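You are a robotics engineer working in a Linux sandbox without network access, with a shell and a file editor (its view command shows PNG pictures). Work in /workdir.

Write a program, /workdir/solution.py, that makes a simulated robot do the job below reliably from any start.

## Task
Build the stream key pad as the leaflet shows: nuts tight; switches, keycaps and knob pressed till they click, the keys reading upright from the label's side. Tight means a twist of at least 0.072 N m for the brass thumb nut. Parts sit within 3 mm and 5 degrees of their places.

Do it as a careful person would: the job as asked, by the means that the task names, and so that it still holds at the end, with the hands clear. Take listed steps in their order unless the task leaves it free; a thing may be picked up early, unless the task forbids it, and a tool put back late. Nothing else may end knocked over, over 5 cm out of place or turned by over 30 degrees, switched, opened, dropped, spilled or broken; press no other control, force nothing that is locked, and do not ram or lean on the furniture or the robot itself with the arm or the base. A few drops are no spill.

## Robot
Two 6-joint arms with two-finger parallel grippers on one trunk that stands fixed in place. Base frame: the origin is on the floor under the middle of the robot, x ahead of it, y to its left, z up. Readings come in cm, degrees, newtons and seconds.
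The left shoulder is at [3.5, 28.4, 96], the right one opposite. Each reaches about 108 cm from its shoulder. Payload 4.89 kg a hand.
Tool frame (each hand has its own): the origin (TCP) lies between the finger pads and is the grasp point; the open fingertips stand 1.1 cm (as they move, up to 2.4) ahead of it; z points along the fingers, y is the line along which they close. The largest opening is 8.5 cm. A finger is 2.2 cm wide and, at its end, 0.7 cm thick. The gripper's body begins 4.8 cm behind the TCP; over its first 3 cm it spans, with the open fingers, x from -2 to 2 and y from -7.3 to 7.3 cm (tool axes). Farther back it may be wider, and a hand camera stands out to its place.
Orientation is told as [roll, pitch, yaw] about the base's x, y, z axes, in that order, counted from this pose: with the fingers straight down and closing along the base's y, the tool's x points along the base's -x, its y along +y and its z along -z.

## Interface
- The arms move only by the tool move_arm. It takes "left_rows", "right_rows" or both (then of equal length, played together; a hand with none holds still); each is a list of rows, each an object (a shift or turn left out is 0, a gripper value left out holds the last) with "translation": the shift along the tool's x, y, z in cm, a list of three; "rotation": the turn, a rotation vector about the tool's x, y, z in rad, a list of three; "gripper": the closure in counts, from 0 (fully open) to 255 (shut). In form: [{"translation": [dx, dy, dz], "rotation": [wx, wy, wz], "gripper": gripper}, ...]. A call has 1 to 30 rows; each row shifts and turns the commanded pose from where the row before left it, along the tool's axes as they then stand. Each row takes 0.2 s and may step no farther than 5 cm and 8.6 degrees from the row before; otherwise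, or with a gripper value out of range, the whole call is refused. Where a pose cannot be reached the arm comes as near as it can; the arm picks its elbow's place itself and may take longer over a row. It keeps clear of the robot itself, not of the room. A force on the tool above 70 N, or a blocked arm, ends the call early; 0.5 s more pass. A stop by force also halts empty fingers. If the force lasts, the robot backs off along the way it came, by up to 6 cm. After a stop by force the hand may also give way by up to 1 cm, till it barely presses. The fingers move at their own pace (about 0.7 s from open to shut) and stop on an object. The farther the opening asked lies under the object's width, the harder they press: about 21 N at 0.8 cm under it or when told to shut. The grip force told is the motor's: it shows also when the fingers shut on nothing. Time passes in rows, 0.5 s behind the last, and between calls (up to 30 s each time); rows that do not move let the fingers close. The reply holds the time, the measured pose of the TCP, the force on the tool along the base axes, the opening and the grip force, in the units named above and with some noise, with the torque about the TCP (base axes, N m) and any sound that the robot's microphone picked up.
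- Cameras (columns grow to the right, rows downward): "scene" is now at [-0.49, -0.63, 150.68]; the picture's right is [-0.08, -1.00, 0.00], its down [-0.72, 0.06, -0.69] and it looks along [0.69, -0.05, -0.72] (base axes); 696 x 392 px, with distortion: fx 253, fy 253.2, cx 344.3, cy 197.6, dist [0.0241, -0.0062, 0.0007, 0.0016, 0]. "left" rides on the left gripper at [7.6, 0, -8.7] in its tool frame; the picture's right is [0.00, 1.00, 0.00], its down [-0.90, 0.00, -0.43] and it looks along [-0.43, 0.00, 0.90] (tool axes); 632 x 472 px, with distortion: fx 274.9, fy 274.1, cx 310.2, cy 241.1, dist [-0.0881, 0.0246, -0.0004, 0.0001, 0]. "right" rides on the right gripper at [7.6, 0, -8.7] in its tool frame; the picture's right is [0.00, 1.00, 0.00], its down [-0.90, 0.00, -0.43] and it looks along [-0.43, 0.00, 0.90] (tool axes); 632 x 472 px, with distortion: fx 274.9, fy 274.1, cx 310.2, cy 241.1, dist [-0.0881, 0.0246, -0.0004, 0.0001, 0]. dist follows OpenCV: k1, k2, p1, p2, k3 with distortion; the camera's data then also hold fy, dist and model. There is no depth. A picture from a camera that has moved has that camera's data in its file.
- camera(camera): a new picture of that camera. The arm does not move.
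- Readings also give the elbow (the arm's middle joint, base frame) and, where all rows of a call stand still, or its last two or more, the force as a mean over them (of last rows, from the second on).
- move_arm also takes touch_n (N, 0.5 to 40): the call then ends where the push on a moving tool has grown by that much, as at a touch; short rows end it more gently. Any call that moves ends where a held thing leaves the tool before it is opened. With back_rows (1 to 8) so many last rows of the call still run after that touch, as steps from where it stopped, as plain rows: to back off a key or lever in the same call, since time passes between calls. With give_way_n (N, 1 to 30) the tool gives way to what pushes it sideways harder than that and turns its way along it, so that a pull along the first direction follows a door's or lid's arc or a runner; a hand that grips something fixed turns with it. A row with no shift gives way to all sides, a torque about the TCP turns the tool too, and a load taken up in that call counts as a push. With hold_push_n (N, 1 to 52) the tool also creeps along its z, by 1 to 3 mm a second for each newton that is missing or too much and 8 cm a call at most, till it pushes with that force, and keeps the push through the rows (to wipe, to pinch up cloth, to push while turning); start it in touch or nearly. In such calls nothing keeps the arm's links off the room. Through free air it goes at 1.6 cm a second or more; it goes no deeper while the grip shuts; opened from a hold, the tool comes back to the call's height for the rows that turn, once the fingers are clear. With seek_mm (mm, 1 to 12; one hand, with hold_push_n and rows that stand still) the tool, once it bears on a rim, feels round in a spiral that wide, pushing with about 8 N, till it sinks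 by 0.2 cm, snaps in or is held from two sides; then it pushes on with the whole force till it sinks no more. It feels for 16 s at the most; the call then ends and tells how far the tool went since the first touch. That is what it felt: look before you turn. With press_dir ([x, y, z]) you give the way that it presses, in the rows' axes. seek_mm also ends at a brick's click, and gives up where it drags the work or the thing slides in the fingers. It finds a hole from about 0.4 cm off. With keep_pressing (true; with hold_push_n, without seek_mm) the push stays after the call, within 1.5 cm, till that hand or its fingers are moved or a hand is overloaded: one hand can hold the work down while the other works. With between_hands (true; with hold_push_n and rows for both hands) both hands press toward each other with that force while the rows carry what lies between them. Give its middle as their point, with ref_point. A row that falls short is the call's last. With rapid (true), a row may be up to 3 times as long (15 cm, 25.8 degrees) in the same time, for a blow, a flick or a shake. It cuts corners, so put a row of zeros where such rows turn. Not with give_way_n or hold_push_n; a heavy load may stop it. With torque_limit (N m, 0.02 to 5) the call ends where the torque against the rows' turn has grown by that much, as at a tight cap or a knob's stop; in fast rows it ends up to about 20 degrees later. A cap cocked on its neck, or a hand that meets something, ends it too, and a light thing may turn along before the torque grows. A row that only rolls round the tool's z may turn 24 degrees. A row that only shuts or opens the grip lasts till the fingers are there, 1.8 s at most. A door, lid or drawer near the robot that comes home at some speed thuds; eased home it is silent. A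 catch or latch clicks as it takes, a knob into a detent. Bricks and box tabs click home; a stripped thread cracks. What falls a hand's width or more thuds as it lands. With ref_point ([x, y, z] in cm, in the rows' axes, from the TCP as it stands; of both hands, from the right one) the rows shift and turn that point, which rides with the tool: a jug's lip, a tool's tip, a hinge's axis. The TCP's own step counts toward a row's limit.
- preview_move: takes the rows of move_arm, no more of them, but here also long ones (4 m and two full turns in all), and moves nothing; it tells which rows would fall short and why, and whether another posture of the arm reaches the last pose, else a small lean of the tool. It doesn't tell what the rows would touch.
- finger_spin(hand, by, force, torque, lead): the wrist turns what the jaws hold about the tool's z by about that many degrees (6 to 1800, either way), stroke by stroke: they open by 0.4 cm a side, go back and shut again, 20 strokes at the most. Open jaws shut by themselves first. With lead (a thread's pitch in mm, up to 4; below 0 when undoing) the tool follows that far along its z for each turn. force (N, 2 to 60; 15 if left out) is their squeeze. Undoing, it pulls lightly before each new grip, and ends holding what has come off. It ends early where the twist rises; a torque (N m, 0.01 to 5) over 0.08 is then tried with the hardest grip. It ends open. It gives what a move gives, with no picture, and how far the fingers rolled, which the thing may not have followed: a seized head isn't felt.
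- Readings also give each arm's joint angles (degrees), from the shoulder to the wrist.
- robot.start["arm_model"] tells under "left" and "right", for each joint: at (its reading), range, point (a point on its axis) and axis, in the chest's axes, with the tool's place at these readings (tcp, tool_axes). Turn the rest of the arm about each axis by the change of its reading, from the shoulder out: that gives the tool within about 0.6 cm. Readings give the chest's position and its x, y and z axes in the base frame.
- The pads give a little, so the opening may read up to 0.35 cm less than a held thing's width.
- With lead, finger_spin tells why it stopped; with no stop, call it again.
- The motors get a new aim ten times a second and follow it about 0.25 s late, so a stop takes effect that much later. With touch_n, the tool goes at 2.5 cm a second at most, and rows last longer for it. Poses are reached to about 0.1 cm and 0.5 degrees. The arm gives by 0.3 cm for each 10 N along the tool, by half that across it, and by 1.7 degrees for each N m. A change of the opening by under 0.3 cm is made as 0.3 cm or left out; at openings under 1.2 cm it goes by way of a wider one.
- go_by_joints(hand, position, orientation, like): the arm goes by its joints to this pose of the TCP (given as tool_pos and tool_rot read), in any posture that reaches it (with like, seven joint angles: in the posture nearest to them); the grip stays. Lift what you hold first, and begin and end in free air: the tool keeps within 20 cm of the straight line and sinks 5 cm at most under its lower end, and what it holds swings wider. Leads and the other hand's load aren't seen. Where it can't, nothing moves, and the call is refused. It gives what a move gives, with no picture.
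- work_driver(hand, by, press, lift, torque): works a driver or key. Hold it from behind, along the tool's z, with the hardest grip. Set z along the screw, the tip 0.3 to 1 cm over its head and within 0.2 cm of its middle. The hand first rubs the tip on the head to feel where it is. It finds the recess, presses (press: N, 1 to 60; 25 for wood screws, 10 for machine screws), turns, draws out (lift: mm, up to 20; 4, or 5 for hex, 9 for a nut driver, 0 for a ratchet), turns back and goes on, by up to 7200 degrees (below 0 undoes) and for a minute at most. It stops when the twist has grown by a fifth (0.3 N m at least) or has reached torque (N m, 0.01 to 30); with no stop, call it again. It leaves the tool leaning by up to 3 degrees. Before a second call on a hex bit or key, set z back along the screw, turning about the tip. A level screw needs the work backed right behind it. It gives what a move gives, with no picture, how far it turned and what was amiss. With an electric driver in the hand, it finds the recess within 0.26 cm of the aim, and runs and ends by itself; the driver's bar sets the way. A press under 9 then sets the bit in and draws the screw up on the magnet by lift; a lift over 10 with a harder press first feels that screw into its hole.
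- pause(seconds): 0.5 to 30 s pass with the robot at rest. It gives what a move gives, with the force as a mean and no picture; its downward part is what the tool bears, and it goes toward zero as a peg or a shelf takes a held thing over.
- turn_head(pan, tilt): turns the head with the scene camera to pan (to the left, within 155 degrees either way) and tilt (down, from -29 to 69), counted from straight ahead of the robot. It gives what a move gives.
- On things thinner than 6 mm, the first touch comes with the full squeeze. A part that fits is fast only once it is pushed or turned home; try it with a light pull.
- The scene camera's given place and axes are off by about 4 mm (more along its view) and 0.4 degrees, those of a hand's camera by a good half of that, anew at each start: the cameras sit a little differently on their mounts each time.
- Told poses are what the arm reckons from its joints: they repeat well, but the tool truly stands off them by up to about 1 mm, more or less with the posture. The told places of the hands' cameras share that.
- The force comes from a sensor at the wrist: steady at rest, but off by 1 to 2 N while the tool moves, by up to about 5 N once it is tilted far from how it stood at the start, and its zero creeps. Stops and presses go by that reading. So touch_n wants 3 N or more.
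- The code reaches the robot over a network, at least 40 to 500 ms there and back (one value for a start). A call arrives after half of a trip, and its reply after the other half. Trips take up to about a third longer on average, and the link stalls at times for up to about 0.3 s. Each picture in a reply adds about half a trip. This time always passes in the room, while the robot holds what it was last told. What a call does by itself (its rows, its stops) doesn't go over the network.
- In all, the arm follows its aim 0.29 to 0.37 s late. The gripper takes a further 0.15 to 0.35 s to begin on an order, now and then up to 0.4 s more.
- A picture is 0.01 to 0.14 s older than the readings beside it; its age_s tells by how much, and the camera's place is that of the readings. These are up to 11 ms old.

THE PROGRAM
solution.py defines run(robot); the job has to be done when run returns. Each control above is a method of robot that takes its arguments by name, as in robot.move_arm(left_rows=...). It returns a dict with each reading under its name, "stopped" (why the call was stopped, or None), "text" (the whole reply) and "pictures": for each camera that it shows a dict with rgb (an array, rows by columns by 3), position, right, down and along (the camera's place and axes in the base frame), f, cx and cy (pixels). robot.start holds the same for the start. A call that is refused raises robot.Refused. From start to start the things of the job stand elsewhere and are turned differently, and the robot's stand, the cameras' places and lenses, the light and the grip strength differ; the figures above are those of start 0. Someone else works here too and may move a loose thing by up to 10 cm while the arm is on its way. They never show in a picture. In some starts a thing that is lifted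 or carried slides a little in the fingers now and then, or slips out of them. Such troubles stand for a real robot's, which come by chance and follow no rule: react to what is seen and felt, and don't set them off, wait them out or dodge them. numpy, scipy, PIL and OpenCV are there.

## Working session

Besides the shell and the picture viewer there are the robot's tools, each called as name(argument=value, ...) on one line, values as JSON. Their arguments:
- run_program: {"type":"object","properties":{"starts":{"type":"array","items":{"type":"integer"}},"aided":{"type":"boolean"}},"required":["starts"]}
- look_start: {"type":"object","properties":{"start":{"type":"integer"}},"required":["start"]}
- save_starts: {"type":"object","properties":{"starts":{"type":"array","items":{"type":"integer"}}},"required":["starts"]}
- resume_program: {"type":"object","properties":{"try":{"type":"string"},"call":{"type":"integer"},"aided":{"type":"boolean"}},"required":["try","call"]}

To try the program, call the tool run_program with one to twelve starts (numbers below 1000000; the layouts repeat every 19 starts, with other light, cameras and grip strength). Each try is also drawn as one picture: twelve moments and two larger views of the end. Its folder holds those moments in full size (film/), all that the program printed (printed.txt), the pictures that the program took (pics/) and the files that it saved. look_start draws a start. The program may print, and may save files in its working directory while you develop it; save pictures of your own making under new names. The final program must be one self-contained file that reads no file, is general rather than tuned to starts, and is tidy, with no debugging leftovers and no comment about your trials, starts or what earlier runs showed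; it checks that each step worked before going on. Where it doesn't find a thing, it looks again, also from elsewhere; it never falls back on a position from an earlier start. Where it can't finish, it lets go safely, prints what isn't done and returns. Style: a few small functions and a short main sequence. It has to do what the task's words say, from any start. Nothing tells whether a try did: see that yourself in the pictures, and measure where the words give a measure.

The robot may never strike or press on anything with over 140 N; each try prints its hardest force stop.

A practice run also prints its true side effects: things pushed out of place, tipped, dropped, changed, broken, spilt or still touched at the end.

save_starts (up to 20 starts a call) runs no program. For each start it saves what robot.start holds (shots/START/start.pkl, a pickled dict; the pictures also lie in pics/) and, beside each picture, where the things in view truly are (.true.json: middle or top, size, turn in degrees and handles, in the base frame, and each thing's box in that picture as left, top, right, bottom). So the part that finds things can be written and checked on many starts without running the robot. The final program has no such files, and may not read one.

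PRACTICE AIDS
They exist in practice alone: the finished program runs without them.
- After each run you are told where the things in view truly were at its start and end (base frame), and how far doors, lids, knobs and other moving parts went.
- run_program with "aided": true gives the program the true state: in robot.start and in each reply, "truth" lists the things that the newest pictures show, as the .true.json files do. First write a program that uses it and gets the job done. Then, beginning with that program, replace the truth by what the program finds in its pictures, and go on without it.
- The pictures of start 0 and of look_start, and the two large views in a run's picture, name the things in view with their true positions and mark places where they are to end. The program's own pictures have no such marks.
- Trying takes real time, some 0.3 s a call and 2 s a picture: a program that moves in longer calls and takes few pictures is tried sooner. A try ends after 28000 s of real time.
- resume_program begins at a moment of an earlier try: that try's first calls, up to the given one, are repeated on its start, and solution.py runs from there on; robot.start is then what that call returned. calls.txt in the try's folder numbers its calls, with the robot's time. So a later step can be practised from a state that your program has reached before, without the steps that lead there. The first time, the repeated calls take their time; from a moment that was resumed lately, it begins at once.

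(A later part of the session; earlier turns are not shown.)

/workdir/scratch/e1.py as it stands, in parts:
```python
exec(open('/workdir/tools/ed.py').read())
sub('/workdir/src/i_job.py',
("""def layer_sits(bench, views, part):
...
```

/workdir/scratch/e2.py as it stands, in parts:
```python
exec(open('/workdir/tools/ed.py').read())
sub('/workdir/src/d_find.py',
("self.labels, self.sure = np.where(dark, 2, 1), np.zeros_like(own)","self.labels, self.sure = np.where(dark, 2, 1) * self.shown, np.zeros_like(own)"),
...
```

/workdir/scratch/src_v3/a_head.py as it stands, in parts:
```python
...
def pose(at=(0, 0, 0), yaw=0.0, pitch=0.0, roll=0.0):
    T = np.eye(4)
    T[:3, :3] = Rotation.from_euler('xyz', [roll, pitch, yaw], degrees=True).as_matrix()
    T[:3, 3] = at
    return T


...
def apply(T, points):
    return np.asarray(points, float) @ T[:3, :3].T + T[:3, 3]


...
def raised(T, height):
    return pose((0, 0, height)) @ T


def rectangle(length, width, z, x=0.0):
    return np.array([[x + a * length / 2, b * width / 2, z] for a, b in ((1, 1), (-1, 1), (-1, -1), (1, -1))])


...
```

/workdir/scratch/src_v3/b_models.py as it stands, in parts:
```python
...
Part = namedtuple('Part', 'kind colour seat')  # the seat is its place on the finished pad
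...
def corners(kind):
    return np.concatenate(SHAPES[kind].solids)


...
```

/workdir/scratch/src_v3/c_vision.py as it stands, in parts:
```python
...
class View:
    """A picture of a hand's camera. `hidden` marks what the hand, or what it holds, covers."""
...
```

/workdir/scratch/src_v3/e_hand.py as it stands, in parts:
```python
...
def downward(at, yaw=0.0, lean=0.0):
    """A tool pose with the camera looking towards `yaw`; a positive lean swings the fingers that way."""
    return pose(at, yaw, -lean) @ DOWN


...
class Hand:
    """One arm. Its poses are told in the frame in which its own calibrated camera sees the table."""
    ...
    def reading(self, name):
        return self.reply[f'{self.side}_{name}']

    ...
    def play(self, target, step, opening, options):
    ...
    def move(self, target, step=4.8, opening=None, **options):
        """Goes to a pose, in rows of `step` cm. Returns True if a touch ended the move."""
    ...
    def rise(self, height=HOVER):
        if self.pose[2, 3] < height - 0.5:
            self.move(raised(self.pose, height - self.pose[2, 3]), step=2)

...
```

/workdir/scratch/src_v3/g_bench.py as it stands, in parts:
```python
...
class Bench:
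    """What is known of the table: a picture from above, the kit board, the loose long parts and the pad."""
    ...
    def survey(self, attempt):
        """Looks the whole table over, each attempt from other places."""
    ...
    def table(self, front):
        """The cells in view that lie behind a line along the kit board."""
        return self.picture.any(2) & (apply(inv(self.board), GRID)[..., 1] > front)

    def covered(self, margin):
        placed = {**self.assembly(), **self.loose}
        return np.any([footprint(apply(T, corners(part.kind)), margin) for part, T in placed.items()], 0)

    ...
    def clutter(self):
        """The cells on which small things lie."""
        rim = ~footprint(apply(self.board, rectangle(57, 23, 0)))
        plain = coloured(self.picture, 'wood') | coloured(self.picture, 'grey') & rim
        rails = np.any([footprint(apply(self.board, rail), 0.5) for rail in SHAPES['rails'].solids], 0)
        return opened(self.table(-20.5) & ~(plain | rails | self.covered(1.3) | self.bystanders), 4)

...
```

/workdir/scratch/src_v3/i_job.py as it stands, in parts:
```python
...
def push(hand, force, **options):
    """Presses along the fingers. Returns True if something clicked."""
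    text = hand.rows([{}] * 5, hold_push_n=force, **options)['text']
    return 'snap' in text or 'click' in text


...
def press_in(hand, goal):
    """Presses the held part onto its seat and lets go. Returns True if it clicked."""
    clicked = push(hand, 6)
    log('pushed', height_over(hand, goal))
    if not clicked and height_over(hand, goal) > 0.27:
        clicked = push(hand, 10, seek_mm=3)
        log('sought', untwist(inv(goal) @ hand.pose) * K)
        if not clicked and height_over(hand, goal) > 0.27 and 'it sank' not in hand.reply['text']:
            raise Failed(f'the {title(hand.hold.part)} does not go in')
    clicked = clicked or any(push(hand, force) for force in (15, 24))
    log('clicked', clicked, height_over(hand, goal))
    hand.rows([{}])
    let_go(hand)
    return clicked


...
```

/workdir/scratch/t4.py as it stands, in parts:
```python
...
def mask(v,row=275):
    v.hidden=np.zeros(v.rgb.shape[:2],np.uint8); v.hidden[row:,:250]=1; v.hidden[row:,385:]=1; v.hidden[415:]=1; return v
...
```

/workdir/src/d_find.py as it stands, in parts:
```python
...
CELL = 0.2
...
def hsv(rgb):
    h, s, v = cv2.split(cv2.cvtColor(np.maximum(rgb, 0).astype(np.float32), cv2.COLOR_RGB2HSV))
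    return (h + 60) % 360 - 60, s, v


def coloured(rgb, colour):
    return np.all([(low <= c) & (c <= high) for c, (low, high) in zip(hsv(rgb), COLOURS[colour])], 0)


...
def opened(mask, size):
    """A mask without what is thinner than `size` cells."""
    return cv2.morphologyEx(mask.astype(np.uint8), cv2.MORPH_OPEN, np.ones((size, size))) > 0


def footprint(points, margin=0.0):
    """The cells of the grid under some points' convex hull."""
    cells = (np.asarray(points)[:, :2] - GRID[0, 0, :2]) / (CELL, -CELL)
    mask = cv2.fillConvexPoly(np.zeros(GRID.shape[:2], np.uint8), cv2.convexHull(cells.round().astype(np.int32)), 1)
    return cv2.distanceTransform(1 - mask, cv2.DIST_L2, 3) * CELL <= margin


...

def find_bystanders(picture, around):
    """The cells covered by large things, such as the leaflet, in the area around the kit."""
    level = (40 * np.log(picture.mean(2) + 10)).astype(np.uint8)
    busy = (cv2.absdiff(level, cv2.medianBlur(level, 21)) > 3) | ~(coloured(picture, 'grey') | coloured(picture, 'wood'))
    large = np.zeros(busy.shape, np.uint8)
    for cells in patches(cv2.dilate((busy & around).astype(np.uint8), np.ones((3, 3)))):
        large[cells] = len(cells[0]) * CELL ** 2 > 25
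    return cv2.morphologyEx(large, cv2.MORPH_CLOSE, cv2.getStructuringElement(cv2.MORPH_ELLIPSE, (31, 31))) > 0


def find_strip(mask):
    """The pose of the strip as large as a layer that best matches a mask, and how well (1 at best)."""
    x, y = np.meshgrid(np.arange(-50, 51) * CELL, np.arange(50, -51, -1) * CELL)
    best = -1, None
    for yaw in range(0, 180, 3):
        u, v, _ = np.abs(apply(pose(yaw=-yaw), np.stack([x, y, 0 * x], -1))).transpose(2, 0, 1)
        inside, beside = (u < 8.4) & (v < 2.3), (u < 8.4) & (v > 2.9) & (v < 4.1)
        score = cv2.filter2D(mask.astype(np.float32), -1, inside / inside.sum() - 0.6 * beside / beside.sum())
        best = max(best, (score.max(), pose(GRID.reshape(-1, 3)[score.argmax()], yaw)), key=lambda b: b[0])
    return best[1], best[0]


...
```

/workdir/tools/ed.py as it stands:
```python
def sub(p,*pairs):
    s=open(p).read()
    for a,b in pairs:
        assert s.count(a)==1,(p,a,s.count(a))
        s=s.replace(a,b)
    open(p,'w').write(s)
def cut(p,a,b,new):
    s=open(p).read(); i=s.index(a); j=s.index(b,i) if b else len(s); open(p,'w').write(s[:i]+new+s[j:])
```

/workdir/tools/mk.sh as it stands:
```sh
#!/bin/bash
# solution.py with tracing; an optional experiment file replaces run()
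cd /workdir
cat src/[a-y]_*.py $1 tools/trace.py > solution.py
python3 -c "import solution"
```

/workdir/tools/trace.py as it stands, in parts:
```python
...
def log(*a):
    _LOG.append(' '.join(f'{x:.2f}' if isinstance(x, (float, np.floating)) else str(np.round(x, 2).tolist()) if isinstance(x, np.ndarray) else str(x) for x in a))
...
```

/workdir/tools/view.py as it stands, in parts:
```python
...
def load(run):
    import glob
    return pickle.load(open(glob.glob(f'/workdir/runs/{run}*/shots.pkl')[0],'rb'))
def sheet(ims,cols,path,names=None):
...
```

View /workdir/scratch/a.png

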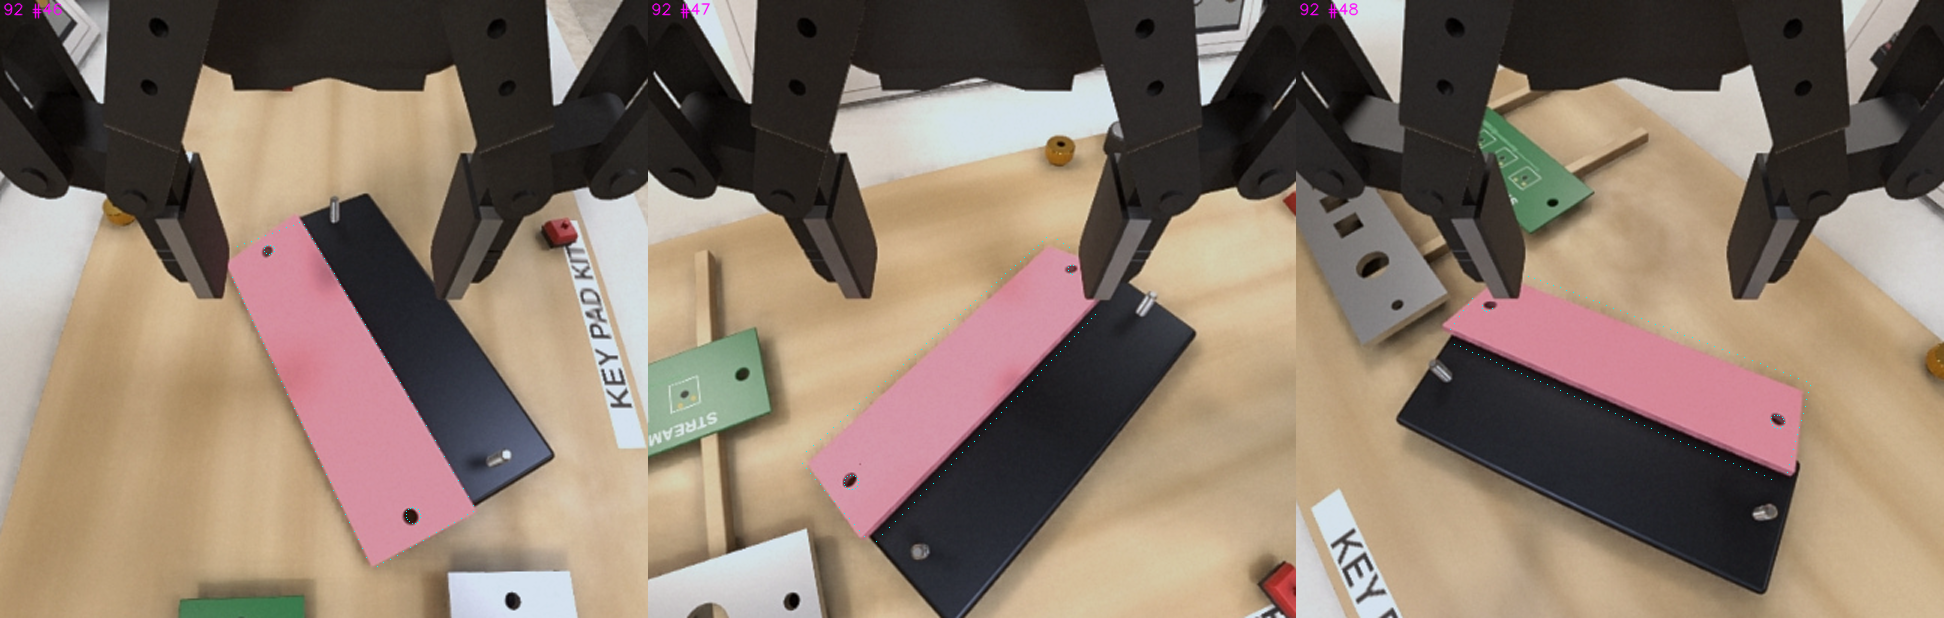

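```bash
cd /workdir && cat > scratch/exp.py <<'EOF'

def run(robot):
    hand = Hand(robot, 'left')
    def tell(tag):
        r = robot.camera(camera='left')
        print(tag, [(t['name'][:9], t['centre'], t.get('yaw'), t.get('foot_top_z')) for t in r['truth'] if 'foam' in t['name'] or 'base' in t['name']])
    tool = downward((80.5, 2.35, 76.4), 28.3)
    way = pose(yaw=28.3)[:3, 0]
    hand.move(raised(tool, 4), opening=3.5)
    hand.move(raised(tool, 2), step=2)
    hand.move(raised(tool, -0.5), step=0.3, touch_n=3)
    push(hand, 8)
    tell('pressed')
    for k in range(8):
        hand.play(pose(way * 0.5) @ hand.pose, 0.06, None, {'hold_push_n': 8})
        print(hand.reading('tool_pos'), hand.reading('contact_force'))
        tell(k)
    hand.rise()
    tell('end')
EOF
tools/mk.sh scratch/exp.py; sed -n '108,112p' runs/014_start92/calls.txt | cut -c1-150
```

```text
108 164.7 s camera
109 167.8 s move_arm
110 168.0 s camera
111 170.6 s move_arm
112 172.0 s move_arm
```

resume_program(try="014_start92", call=110, aided=true)

```text
start 92: the program ran to its end; ended at 203 s after 24 calls; force stops 0; side effects: none; picture: runs/015_start92/film.png
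truly, at the start (base frame, cm): stream pad base middle [77.1, 0.3, 74.2], turned 117.0 degrees; pink foam sheet middle [89.5, 19.5, 73.7], turned -90.0 degrees; green circuit board middle [83.3, 20.5, 74.4], turned 93.0 degrees; silver switch plate middle [73.5, 19.5, 73.7], turned -90.0 degrees; brass thumb nut middle [92.5, -23.4, 73.3], turned -153.0 degrees; brass thumb nut middle [93.4, -7.7, 73.3], turned -126.0 degrees; red pad switch middle [67.3, -6.4, 73.5], turned 14.0 degrees; red pad keycap middle [84.7, -21.3, 73.2], turned 178.0 degrees; blue pad switch middle [69.9, -32.5, 72.8], turned -102.0 degrees; blue pad keycap middle [65.6, -13.1, 73.2], turned -90.0 degrees; yellow pad switch middle [65.2, -23.6, 73.5], turned 170.0 degrees; yellow pad keycap middle [69.7, -23.4, 73.2], turned -77.0 degrees; black volume knob middle [93.0, -12.1, 73.5], turned 42.0 degrees; key pad kit board middle [80.0, -1.0, 72.7], turned -90.0 degrees
truly, at the end (base frame, cm): stream pad base middle [77.1, 0.3, 74.2], turned 117.0 degrees; pink foam sheet middle [80.5, 2.4, 73.8], turned -63.0 degrees; green circuit board middle [83.3, 20.5, 74.4], turned 93.0 degrees; silver switch plate middle [73.5, 19.5, 73.7], turned -90.0 degrees; brass thumb nut middle [92.5, -23.4, 73.3], turned -153.0 degrees; brass thumb nut middle [93.4, -7.7, 73.3], turned -126.0 degrees; red pad switch middle [67.3, -6.4, 73.5], turned 14.0 degrees; red pad keycap middle [84.7, -21.3, 73.2], turned 178.0 degrees; blue pad switch middle [69.9, -32.5, 72.8], turned -102.0 degrees; blue pad keycap middle [65.6, -13.1, 73.2], turned -90.0 degrees; yellow pad switch middle [65.2, -23.6, 73.5], turned 170.0 degrees; yellow pad keycap middle [69.7, -23.4, 73.2], turned -77.0 degrees; black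 volume knob middle [93.0, -12.1, 73.5], turned 42.0 degrees; key pad kit board middle [80.0, -1.0, 72.7], turned -90.0 degrees; leaflet middle [113.0, -10.3, 85.3], turned -94.0 degrees
pressed [('stream pa', [77.1, 0.3, 74.2], 117.0, [72.7, 75.7]), ('pink foam', [80.7, 2.4, 73.7], -63.0, [72.7, 74.8])]
[80.94, 2.54, 76.57] [-1.7, -0.2, 7.9]
0 [('stream pa', [77.1, 0.3, 74.2], 117.0, [72.7, 75.7]), ('pink foam', [80.8, 2.5, 73.7], -63.0, [72.7, 74.7])]
[81.41, 2.83, 76.35] [-1.8, 0.8, 8.1]
1 [('stream pa', [77.1, 0.3, 74.2], 117.0, [72.7, 75.7]), ('pink foam', [80.8, 2.5, 73.7], -63.0, [72.7, 74.7])]
[81.87, 3.12, 76.15] [-1.1, 0.6, 7.8]
2 [('stream pa', [77.1, 0.3, 74.2], 117.0, [72.7, 75.7]), ('pink foam', [80.8, 2.5, 73.7], -63.0, [72.7, 74.7])]
[82.42, 3.4, 75.95] [-1.8, -0.9, 7.0]
3 [('stream pa', [77.1, 0.3, 74.2], 117.0, [72.7, 75.7]), ('pink foam', [80.8, 2.5, 73.7], -63.0, [72.7, 74.7])]
[82.84, 3.68, 75.72] [-1.9, -1.3, 8.1]
4 [('stream pa', [77.1, 0.3, 74.2], 117.0, [72.7, 75.7]), ('pink foam', [80.8, 2.5, 73.7], -63.0, [72.7, 74.7])]
[83.29, 3.92, 75.56] [-1.2, -0.9, 7.6]
5 [('stream pa', [77.1, 0.3, 74.2], 117.0, [72.7, 75.7]), ('pink foam', [80.8, 2.5, 73.7], -63.0, [72.7, 74.7])]
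[83.8, 4.16, 75.04] [0.5, 0.2, 0.3]
6 [('stream pa', [77.1, 0.3, 74.2], 117.0, [72.7, 75.7]), ('pink foam', [80.5, 2.4, 73.8], -63.0, [72.7, 74.9])]
[84.14, 4.19, 75.03] [-7.5, -3.2, 7.7]
7 [('stream pa', [77.1, 0.3, 74.2], 117.0, [72.7, 75.7]), ('pink foam', [80.5, 2.4, 73.8], -63.0, [72.7, 74.9])]
end [('stream pa', [77.1, 0.3, 74.2], 117.0, [72.7, 75.7]), ('pink foam', [80.5, 2.4, 73.8], -63.0, [72.7, 74.9])]
```

```bash
cd /workdir && python3 - <<'EOF'
import re,glob,collections
D=collections.defaultdict(list)
for f in sorted(glob.glob('runs/01[34]_*/log.txt')):
    L=open(f).read().split('\n'); part=None; seq=[]
    for l in L:
        m=re.match(r'STEP (\d+) (.*) call',l)
        if m: part=m[2].split()[-1]
        if l.startswith('down'): seq=[]
        m=re.search(r"hold_push_n': (\d+)(.*?)\} \[.*?,.*?,(.*?)\].*? w\S+ (\S+)(.*)",l)
        if m: seq.append(m[1]+('s' if 'seek' in m[2] else '')+('!' if 'snap' in m[5] or 'click' in m[5] else '')+('STOP' if 'passed' in m[5] else '')); g=m[4]
        if l.startswith('pushed') and part in('switch','keycap','knob'): p=l.split()[1]
        if l.startswith('clicked'): D[part].append((f.split('/')[1][-2:],','.join(seq),p,l.split()[2],g))
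for k,v in D.items():
    print(k); c=collections.defaultdict(list)
    for r,s,p,h,g in v: c[s].append(f'{p}/{h}' + (f'({r} g{g})' if k=='knob' else ''))
    for s,x in c.items(): print('  ',s,len(x),' '.join(x))
EOF
grep -h -B3 -A3 '^pressed' runs/01*/log.txt | cut -c1-200 | head -60
```

```text
switch
   6,15! 37 0.08/-0.01 0.08/-0.03 0.07/-0.02 0.10/-0.03 0.26/-0.11 0.13/0.02 0.06/-0.20 0.01/-0.09 0.13/0.04 0.12/0.02 0.09/0.01 0.08/-0.02 0.11/0.01 0.02/-0.09 0.12/-0.00 0.08/-0.03 0.04/-0.10 0.10/-0.02 0.13/0.01 0.12/0.00 0.12/0.01 0.01/-0.08 0.04/-0.08 0.04/-0.18 0.06/-0.05 0.08/-0.02 0.03/-0.06 0.04/-0.06 0.26/-0.00 0.06/-0.04 0.15/0.02 0.05/-0.05 0.03/-0.09 -0.02/-0.12 0.06/-0.07 -0.02/-0.12 -0.04/-0.11
   6,10s,15! 7 0.38/-0.07 0.30/-0.03 0.33/-0.12 0.41/-0.05 0.50/0.05 0.36/0.02 0.35/0.03
   6,15,24 1 -0.05/-0.06
   6,15,24! 7 0.06/-0.05 0.10/-0.02 0.09/-0.10 0.13/0.00 0.04/-0.05 0.06/-0.04 0.06/-0.04
   6,10s! 1 0.38/0.05
keycap
   6,15! 49 0.17/0.04 0.21/0.09 0.15/0.04 0.12/0.04 0.16/0.05 0.25/0.12 0.18/0.07 0.21/0.10 0.22/0.13 0.08/-0.01 0.13/0.01 0.13/-0.00 0.05/-0.04 0.21/0.10 0.16/0.08 0.18/0.08 0.14/0.03 0.06/-0.06 0.03/-0.07 0.17/0.06 0.07/-0.05 0.24/0.12 0.26/0.14 0.22/0.11 0.24/0.14 0.11/-0.01 0.16/0.04 0.14/0.05 -0.07/-0.18 0.09/-0.02 0.14/0.04 0.07/-0.02 0.15/0.01 0.03/-0.09 0.10/0.01 0.25/0.13 0.17/0.05 0.13/0.01 0.11/0.02 0.12/0.02 0.15/0.05 0.15/0.06 0.09/-0.02 0.18/0.08 0.07/-0.02 0.17/0.07 0.12/0.01 0.18/0.07 0.23/0.13
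   6,15,24 1 -0.03/-0.17
   6,10s! 2 0.57/0.41 0.29/0.19
   6,10s,15! 2 0.36/0.38 0.36/0.23
knob
   6,10s,15,24! 6 0.58/-0.10(57 g30.7) 0.52/-0.49(67 g26.3) 0.55/-0.71(82 g20.9) 0.42/-0.69(83 g27.8) 0.58/-0.45(88 g37.1) 0.53/-0.78(89 g17.8)
   6,10s,15! 1 0.47/-0.10(58 g38.8)
   6,15,24! 9 0.01/-0.12(59 g23.3) 0.13/-0.53(61 g25.8) -0.00/-0.08(62 g35.6) 0.03/-0.08(70 g35.6) 0.05/-0.69(79 g21.1) 0.13/-0.58(84 g23.8) 0.08/-0.29(87 g27.6) 0.02/-0.16(93 g23.4) -0.04/-0.33(94 g29.1)
   6,15! 1 0.01/-0.10(72 g23.8)
   6,15,24!STOP 1 0.01/-0.60(85 g26.1)
  #286 781.6 r {'touch_n': 3} [67.25,-2.95,78.58] [-0.1,0.0,15.0] F[-0.1,0.6,1.4] Tz0.0 w0.0 23.8 stopped in row 8 (right hand): touch
top 0.04
  #287 783.4 r {'hold_push_n': 32} [67.27,-2.92,78.53] [-0.2,-0.1,15.0] F[-8.8,-4.0,32.7] Tz0.0 w0.0 23.4 
pressed -0.01
  #288 784.5 r  [67.25,-2.95,78.73] [-0.1,0.0,15.0] F[0.1,0.1,0.9] Tz0.0 w0.0 27.2 
  #289 785.6 r  [67.33,-2.93,80.18] [-0.1,0.0,15.0] F[0.3,-0.1,0.4] Tz-0.01 w0.0 27.4 
STEP 7 blue switch call 289 clock 785.60
--
  #327 843.3 r {'touch_n': 3} [69.65,-2.25,78.59] [-0.1,0.0,15.0] F[-0.8,-0.6,2.4] Tz0.01 w0.0 23.9 stopped in row 9 (right hand): touch
top -0.00
  #328 845.0 r {'hold_push_n': 32} [69.67,-2.26,78.51] [-0.1,-0.1,15.1] F[-8.9,-5.0,31.5] Tz0.0 w0.0 23.5 
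pressed -0.08
  #329 846.1 r  [69.65,-2.27,78.68] [-0.1,0.0,15.0] F[-0.5,-0.6,1.2] Tz-0.01 w0.0 27.0 
  #330 847.2 r  [69.65,-2.26,80.25] [-0.1,0.0,15.0] F[-0.4,-0.3,-0.4] Tz-0.01 w0.0 26.8 
STEP 8 yellow switch call 330 clock 847.20
--
  #362 894.4 r {'touch_n': 3} [72.11,-1.58,78.58] [0.0,0.4,15.5] F[0.1,0.6,1.0] Tz0.01 w0.0 24.6 stopped in row 8 (right hand): touch
top 0.07
  #363 896.1 r {'hold_push_n': 32} [72.12,-1.56,78.54] [-0.1,0.2,15.5] F[-8.4,-3.9,32.1] Tz0.0 w0.0 24.0 
pressed 0.03
  #364 897.2 r  [72.16,-1.59,78.59] [0.0,0.3,15.5] F[0.4,0.3,1.0] Tz0.01 w0.0 23.9 
  #365 898.4 r  [72.07,-1.57,80.16] [0.0,0.4,15.5] F[-0.3,-0.4,0.5] Tz-0.01 w0.0 27.0 
STEP 9 red keycap call 365 clock 898.40
--
  #399 947.3 l {'touch_n': 3} [67.35,-2.89,79.19] [0.0,0.0,14.9] F[-0.5,-0.9,0.9] Tz-0.02 w0.0 23.9 stopped in row 8 (left hand): touch
top 0.05
  #400 949.0 l {'hold_push_n': 32} [67.37,-2.94,79.16] [-0.2,0.0,14.8] F[-8.3,1.9,32.5] Tz-0.01 w0.0 24.3 
pressed 0.02
  #401 950.1 l  [67.36,-2.94,79.2] [0.0,0.0,14.9] F[-2.8,0.8,9.1] Tz-0.03 w0.0 23.6 
  #402 951.2 l  [67.36,-2.89,79.84] [0.0,0.0,14.9] F[-0.8,-0.5,-0.7] Tz-0.04 w0.0 27.1 
  #403 952.4 l  [67.34,-2.97,80.32] [-0.4,0.2,14.9] F[-0.3,0.0,-1.1] Tz-0.02 w0.0 26.8 
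--
  #437 1003.1 r {'touch_n': 3} [69.76,-2.24,79.2] [0.0,0.1,15.3] F[-0.4,0.3,1.9] Tz0.01 w0.0 23.8 stopped in row 8 (right hand): touch
top 0.08
  #438 1004.8 r {'hold_push_n': 32} [69.75,-2.24,79.16] [-0.1,-0.2,15.3] F[-5.5,-3.2,31.0] Tz0.02 w0.0 23.8 
pressed 0.04
  #439 1005.9 r  [69.72,-2.26,79.2] [-0.2,-0.4,15.3] F[-0.7,0.2,11.4] Tz0.02 w0.0 23.8 
  #440 1007.0 r  [69.74,-2.24,79.66] [0.0,0.1,15.3] F[-0.1,0.0,0.7] Tz0.0 w0.0 25.8 
  #441 1008.1 r  [69.74,-2.23,80.19] [0.0,0.1,15.3] F[-0.2,0.2,0.3] Tz-0.01 w0.0 26.7 
--
  #473 1052.5 r {'touch_n': 3} [72.16,-1.6,79.19] [0.0,-0.1,14.9] F[-0.8,0.3,1.0] Tz0.02 w0.0 23.8 stopped in row 8 (right hand): touch
top 0.07
  #474 1054.2 r {'hold_push_n': 32} [72.19,-1.57,79.14] [0.0,-0.1,14.9] F[-9.2,-4.2,32.2] Tz0.02 w0.0 24.3 
pressed 0.02
  #475 1055.3 r  [72.18,-1.58,79.17] [0.0,-0.1,14.9] F[-3.9,-1.4,11.0] Tz0.02 w0.0 24.1 
  #476 1056.4 r  [72.2,-1.55,79.7] [0.1,-0.1,14.9] F[0.1,0.2,0.8] Tz0.0 w0.0 25.2 
  #477 1057.5 r  [72.18,-1.57,80.19] [0.1,-0.1,14.9] F[0.0,0.3,0.5] Tz-0.01 w0.0 24.8 
--
  #511 1107.8 r {'touch_n': 3} [75.77,-0.55,79.52] [0.0,0.0,15.6] F[-0.2,0.2,1.0] Tz0.01 w0.0 23.8 stopped in row 9 (right hand): touch
top -0.11
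  #512 1109.5 r {'hold_push_n': 32} [75.77,-0.55,79.5] [-0.1,-0.1,15.6] F[-9.1,-4.5,32.9] Tz0.01 w0.0 24.3 
pressed -0.13
  #513 1110.6 r  [75.77,-0.55,79.51] [0.0,0.0,15.6] F[-4.8,-2.9,17.6] Tz0.02 w0.0 24.0 
  #514 1111.7 r  [75.78,-0.55,79.52] [0.0,0.0,15.6] F[-1.5,-0.7,4.9] Tz0.0 w0.0 24.0 
  #515 1112.8 r  [75.8,-0.56,80.03] [0.0,0.1,15.6] F[0.2,-0.5,0.9] Tz0.0 w0.0 27.7 
--
  #316 888.2 r {'touch_n': 3} [71.7,8.91,78.57] [0.0,0.2,-45.2] F[0.9,0.0,0.9] Tz-0.02 w0.0 34.4 stopped in row 9 (right hand): touch
top 0.03
  #317 890.1 r {'hold_push_n': 32} [71.68,8.92,78.51] [0.2,-0.1,-45.3] F[-8.0,-5.8,31.4] Tz-0.04 w0.0 33.5 
pressed -0.03
```

```bash
cd /workdir && cat > tools/state.py <<'EOF'
# state.py run step: draws the bench's picture with the masks
exec(open('/workdir/tools/at.py').read().split("if sys.argv[0]")[0])
def log(*a): pass
def bench_of(run,step):
    s=[s for s in pickle.load(open(f'/workdir/runs/{run}/states.pkl','rb')) if s['step']==step][0]
    class R: start={}
    b=Bench(R); st,hs,w=pickle.loads(s['state'])
    for k in ('loose','homes','grasps'): st[k]={Part(*p):v for p,v in st[k].items()}
    st['mounted']=[Part(*p) for p in st['mounted']]; st['picture']=st['picture'].astype(np.float32)
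    b.__dict__.update(st); b.working=b.hands[w]
    for h,d in zip(b.hands,hs): h.__dict__.update(d)
    return b
def bench_picture(b,k=2):
    im=up(b.picture.clip(0,255).astype(np.uint8),k).copy()
    for m,c in ((b.bystanders,(255,0,255)),(b.clutter(),(0,255,0)),(b.covered(1.3),(0,200,255))):
        cs,_=cv2.findContours(cv2.resize(m.astype(np.uint8),None,fx=k,fy=k,interpolation=cv2.INTER_NEAREST),cv2.RETR_LIST,cv2.CHAIN_APPROX_NONE); cv2.drawContours(im,cs,-1,c,1)
    return np.rot90(im).copy()
if sys.argv[0].endswith('state.py'):
    a=sys.argv[1:]; sheet([bench_picture(bench_of(r,int(s))) for r,s in zip(a[::2],a[1::2])],2,'/workdir/scratch/a.png',a[::2])
EOF
python3 tools/state.py 014_start90 4 014_start79 4
```

```text
(no output)
```

View /workdir/scratch/a.png

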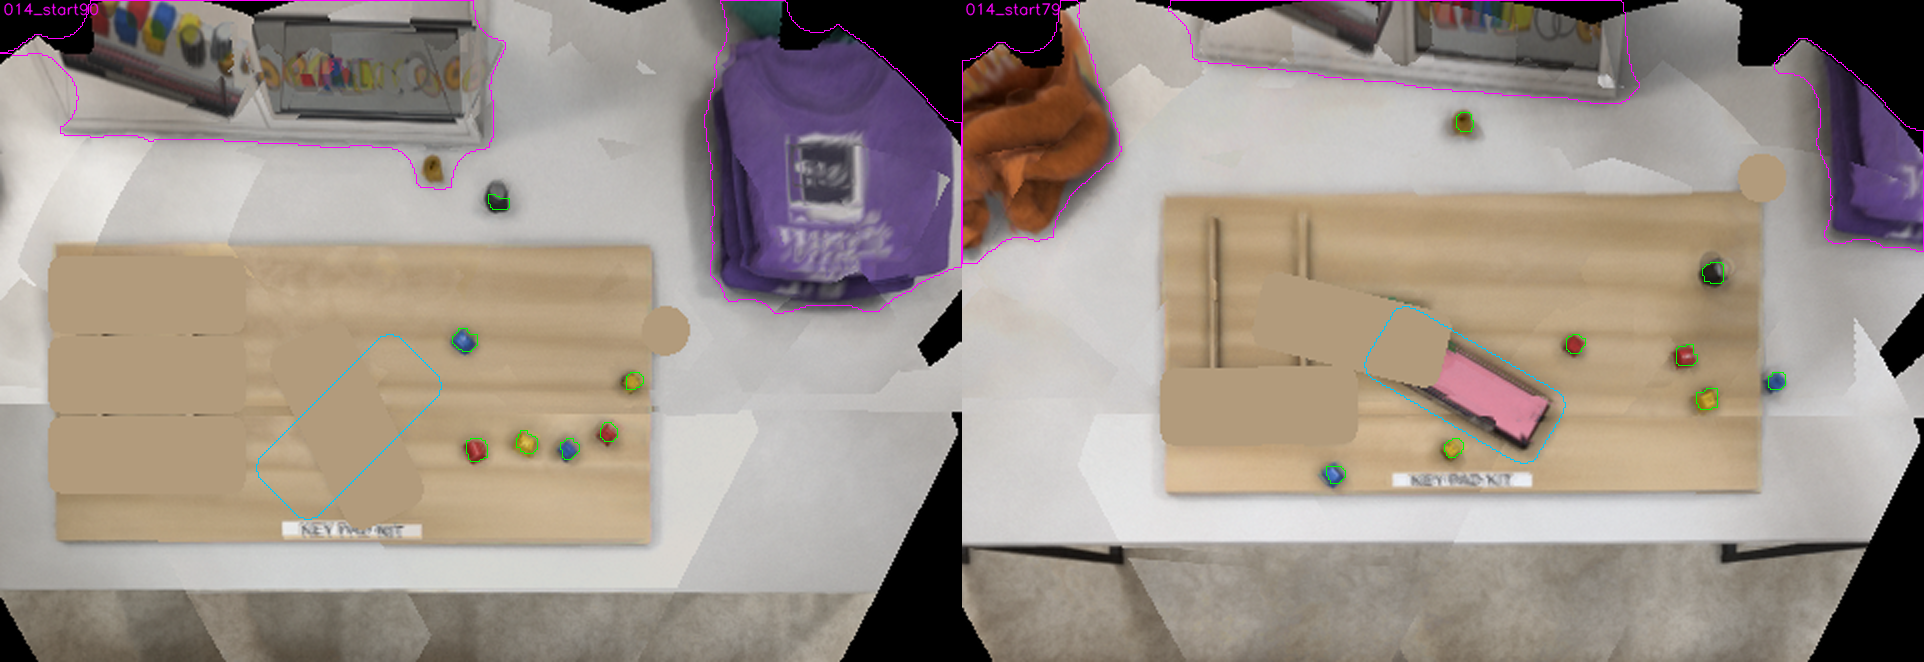

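```bash
cd /workdir && cat > scratch/e3.py <<'EOF'
exec(open('/workdir/tools/ed.py').read())
cut('/workdir/src/d_find.py','def find_bystanders','def find_strip','''def larger(mask, area):
    """The patches of a mask that exceed some area."""
    labels = cv2.connectedComponents(mask.astype(np.uint8))[1]
    return (np.bincount(labels.ravel()) * CELL ** 2 > area)[labels] & (labels > 0)


def grown(mask, margin):
    return cv2.distanceTransform((~mask).astype(np.uint8), cv2.DIST_L2, 3) * CELL <= margin


def find_bystanders(picture, around):
    """The cells covered by large things, such as the leaflet, in the area around the kit."""
    level = (40 * np.log(picture.mean(2) + 10)).astype(np.uint8)
    odd = ~(coloured(picture, 'grey') | coloured(picture, 'wood'))
    busy = (odd | (cv2.absdiff(level, cv2.medianBlur(level, 21)) > 3)) & around
    small = opened(odd, 4) & ~larger(opened(odd, 4), 14)
    large = larger(grown(busy, 0.3), 25) & ~(grown(small, 1.4) & ~larger(opened(odd, 4), 14))
    return ~grown(~grown(larger(large, 5), 3), 3)


''')
sub('/workdir/src/d_find.py',
("""    return cv2.distanceTransform(1 - mask, cv2.DIST_L2, 3) * CELL <= margin
""","""    return grown(mask > 0, margin)
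"""))
sub('/workdir/src/i_job.py',
("clicked = clicked or any(push(hand, force) for force in (15, 24))","clicked = clicked or push(hand, 15)"))
EOF
python3 scratch/e3.py; cat > scratch/t58.py <<'EOF'
exec(open('/workdir/tools/state.py').read().split("if sys.argv[0]")[0])
ims=[];names=[]
runs=sys.argv[1:]
for run in runs:
    S=[s for s in load(run)]
    vs=[]
    for s in S[:30]:
        p=dict(s['pic']); p['rgb']=cv2.imdecode(np.frombuffer(s['png'],np.uint8),1)
        vs.append(View(p,s['opening'],s['err'],s['gain']))
    over=vs[8:13]+vs[21:26]
    class R: start={}
    b=Bench(R); overviews=lambda hand,shift,it=iter([over[:5],over[5:]]): next(it); park=lambda h: None
    b.survey(0)
    im=bench_picture(b,1)
    ims.append(im); names.append(run[-2:])
    pickle.dump({k:v for k,v in b.__dict__.items() if k in('picture','board','pad')}|{'loose':{tuple(p):T for p,T in b.loose.items()}},open(f'scratch/b_{run}.pkl','wb'))
sheet(ims,4,'/workdir/scratch/a.png',names)
EOF
python3 scratch/t58.py $(ls runs | grep '^014') 013_start57 013_start58 013_start59 013_start61 013_start62 013_start67 013_start72 013_start70
```

```text
Traceback (most recent call last):
  File "/workdir/scratch/t58.py", line 1, in <module>
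    exec(open('/workdir/tools/state.py').read().split("if sys.argv[0]")[0])
    ~~~~^^^^^^^^^^^^^^^^^^^^^^^^^^^^^^^^^^^^^^^^^^^^^^^^^^^^^^^^^^^^^^^^^^^
  File "<string>", line 2
    exec(open('/workdir/tools/at.py').read().split("
                                                   ^
SyntaxError: unterminated string literal (detected at line 2)
```

View /workdir/scratch/a.png

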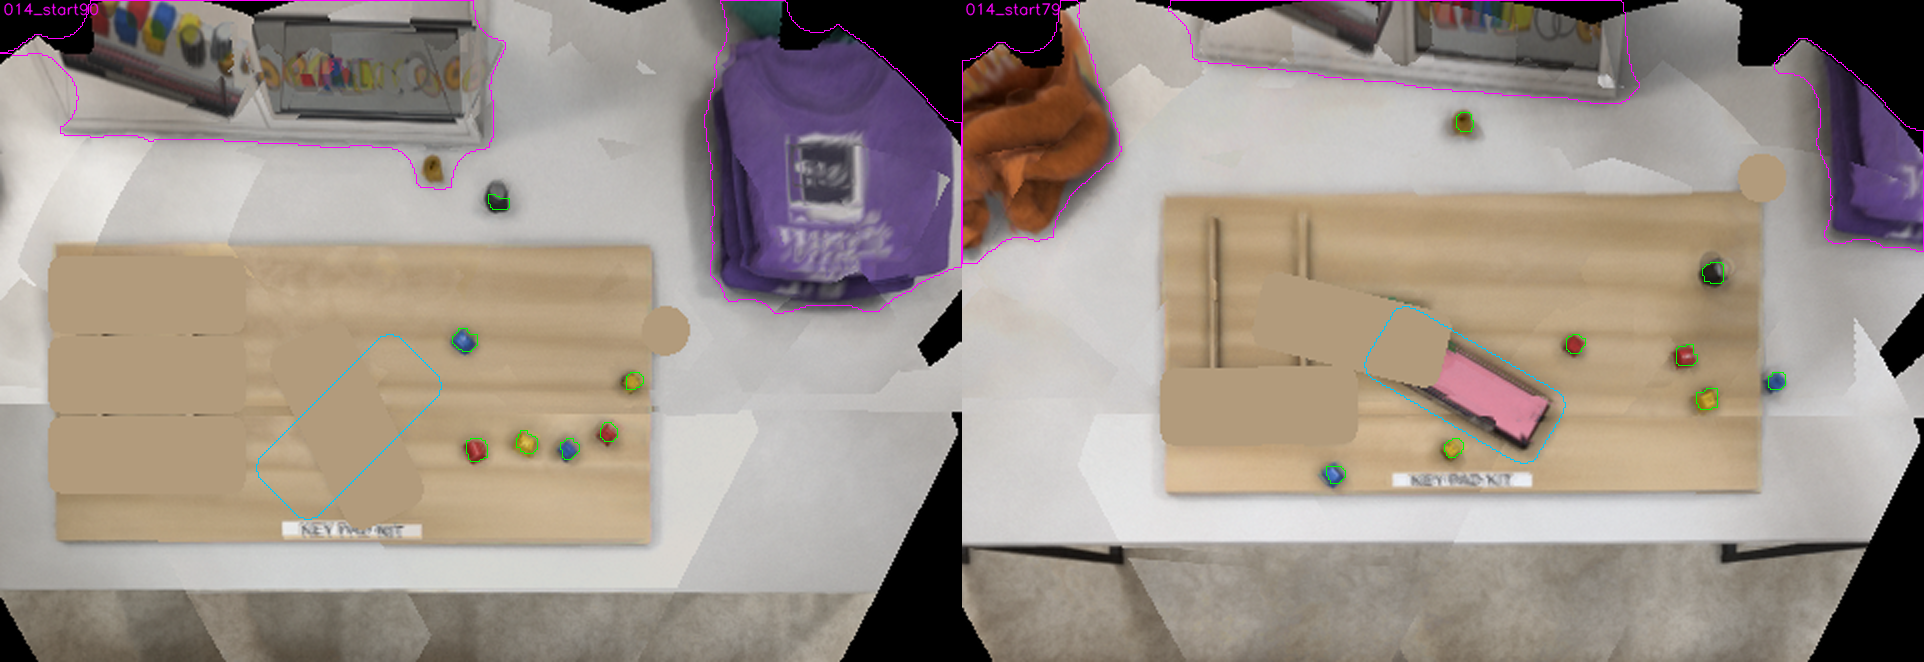

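```bash
cd /workdir && sed -i "1s/.*/exec(open('\/workdir\/tools\/state.py').read().rsplit('if sys.argv[0]',1)[0])/" scratch/t58.py && python3 scratch/t58.py $(ls runs | grep '^014') 013_start57 013_start58 013_start59 013_start61 013_start62 013_start67 013_start72 013_start70
```

```text
(no output)
```

View /workdir/scratch/a.png

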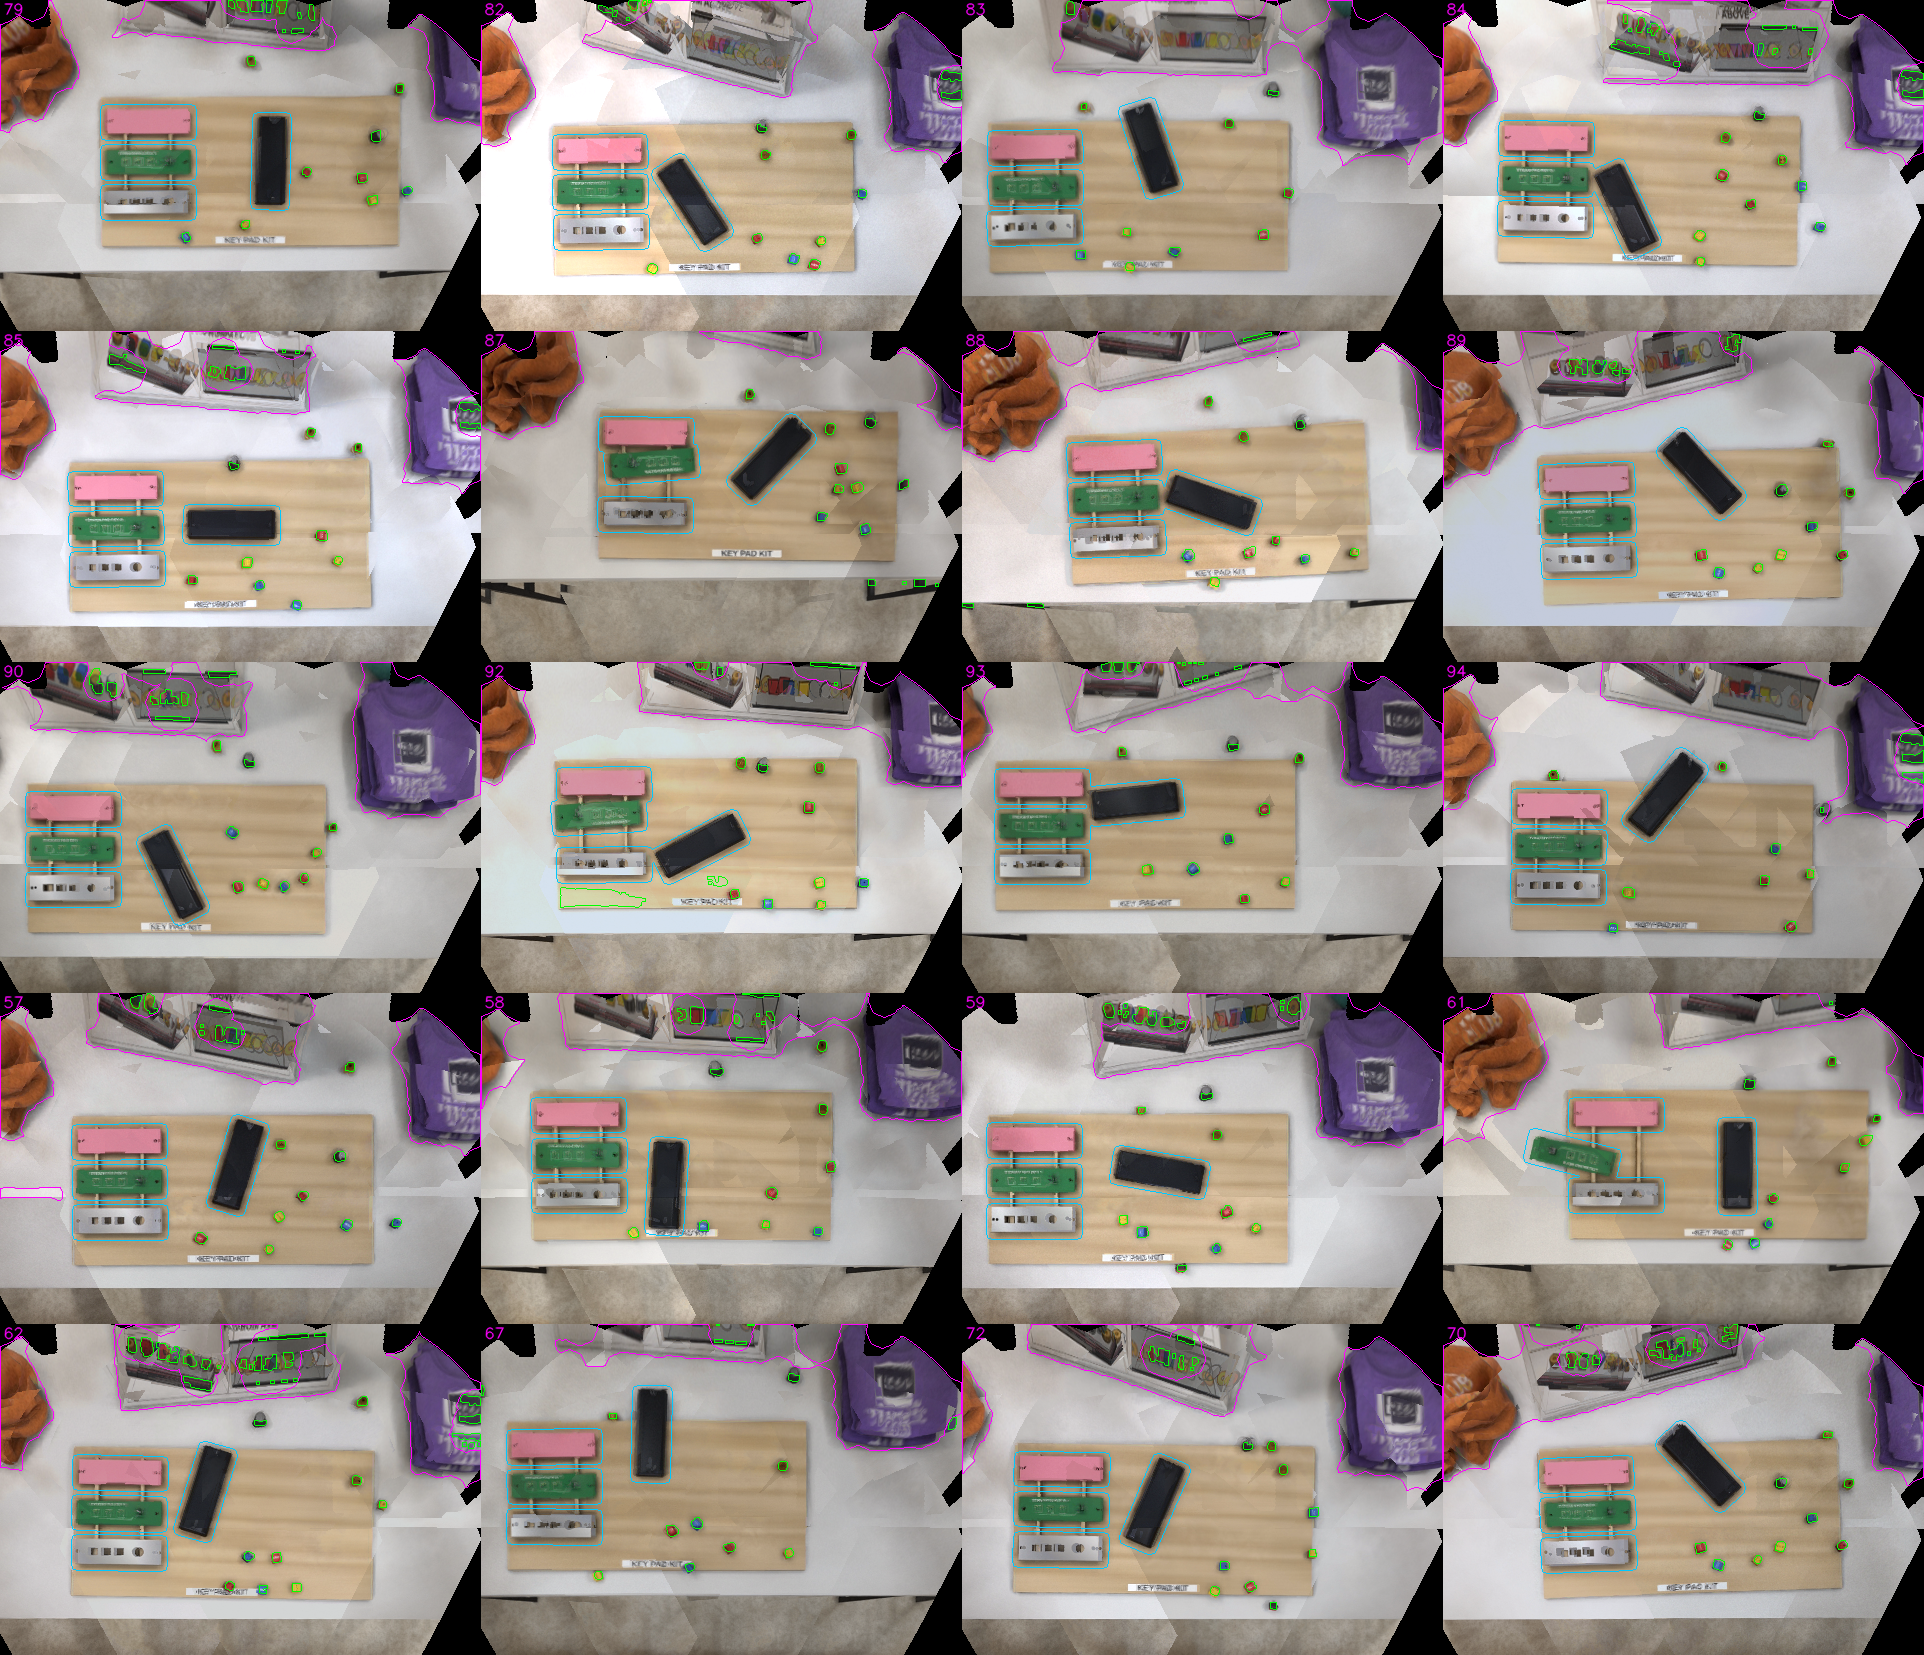

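```bash
cd /workdir && cat > scratch/e4.py <<'EOF'
exec(open('/workdir/tools/ed.py').read())
cut('/workdir/src/d_find.py','def larger','def find_strip','''def find_bystanders(picture, around):
    """The cells covered by large things, such as the leaflet, without the small things that lie close to them."""
    level = (40 * np.log(picture.mean(2) + 10)).astype(np.uint8)
    odd = ~(coloured(picture, 'grey') | coloured(picture, 'wood'))
    large = larger(grown((odd | (cv2.absdiff(level, cv2.medianBlur(level, 21)) > 3)) & around, 0.3), 25)
    small = opened(odd, 4) & ~larger(opened(odd, 4), 14)
    return closed(large, 3) & closed(larger(large & ~grown(small, 1.4), 5), 8)


''')
sub('/workdir/src/d_find.py',
("""def footprint(points""",'''def grown(mask, margin):
    return cv2.distanceTransform((~mask).astype(np.uint8), cv2.DIST_L2, 3) * CELL <= margin


def closed(mask, radius):
    return ~grown(~grown(mask, radius), radius)


def larger(mask, area):
    """The patches of a mask that exceed some area."""
    labels = cv2.connectedComponents(mask.astype(np.uint8))[1]
    return (np.bincount(labels.ravel()) * CELL ** 2 > area)[labels] & mask


def footprint(points'''))
EOF
python3 scratch/e4.py; cat > scratch/t59.py <<'EOF'
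exec(open('/workdir/tools/state.py').read().rsplit('if sys.argv[0]',1)[0])
ims=[];names=[]
for f in sorted(glob.glob('scratch/b_01*.pkl')):
    class R: start={}
    b=Bench(R); d=pickle.load(open(f,'rb')); d['loose']={Part(*p):T for p,T in d['loose'].items()}; b.__dict__.update(d)
    kit = b.covered(1.5) | footprint(apply(b.board, corners('kit board')), 2.0)
    b.bystanders = find_bystanders(b.picture, b.table(-15) & ~kit) & ~kit
    w=footprint(apply(b.board,rectangle(57,23,0)))&~b.covered(2)&~grown(b.clutter()&~coloured(b.picture,'wood')&(hsv(b.picture)[1]>0.46),1.5)
    h,s,v=hsv(b.picture); 
    print(f[-6:-4],'h',np.percentile(h[w],[0.5,50,99.5]).round(0),'s',np.percentile(s[w],[0.5,50,99.5]).round(2), 'false', np.median(np.c_[h.ravel(),s.ravel(),v.ravel()][larger(b.clutter(),8).ravel()],0) if larger(b.clutter(),8).any() else '')
    ims.append(bench_picture(b,1)[:150]); names.append(f[-6:-4])
sheet(ims,4,'/workdir/scratch/a.png',names)
EOF
python3 scratch/t59.py
```

```text
57 h [29. 34. 38.] s [0.22 0.29 0.35] false 
58 h [33. 35. 38.] s [0.26 0.3  0.36] false 
59 h [30. 35. 38.] s [0.25 0.29 0.35] false 
61 h [31. 34. 38.] s [0.25 0.32 0.39] false 
62 h [32. 35. 38.] s [0.25 0.29 0.35] false 
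67 h [33. 35. 38.] s [0.26 0.31 0.38] false 
70 h [30. 35. 39.] s [0.23 0.29 0.35] false 
72 h [32. 35. 37.] s [0.26 0.29 0.35] false 
79 h [32. 35. 37.] s [0.24 0.31 0.37] false 
82 h [29. 35. 41.] s [0.21 0.27 0.34] false 
83 h [32. 35. 38.] s [0.24 0.3  0.35] false 
84 h [31. 35. 38.] s [0.24 0.29 0.35] false 
85 h [31. 35. 38.] s [0.21 0.27 0.33] false 
87 h [32. 35. 37.] s [0.28 0.32 0.39] false 
88 h [29. 35. 39.] s [0.25 0.29 0.36] false 
89 h [31. 34. 41.] s [0.21 0.29 0.37] false 
90 h [33. 35. 37.] s [0.26 0.3  0.35] false 
92 h [32. 35. 49.] s [0.22 0.3  0.37] false [ 56.447   0.206 213.994]
93 h [33. 35. 38.] s [0.26 0.31 0.38] false 
94 h [32. 35. 37.] s [0.26 0.3  0.36] false 
```

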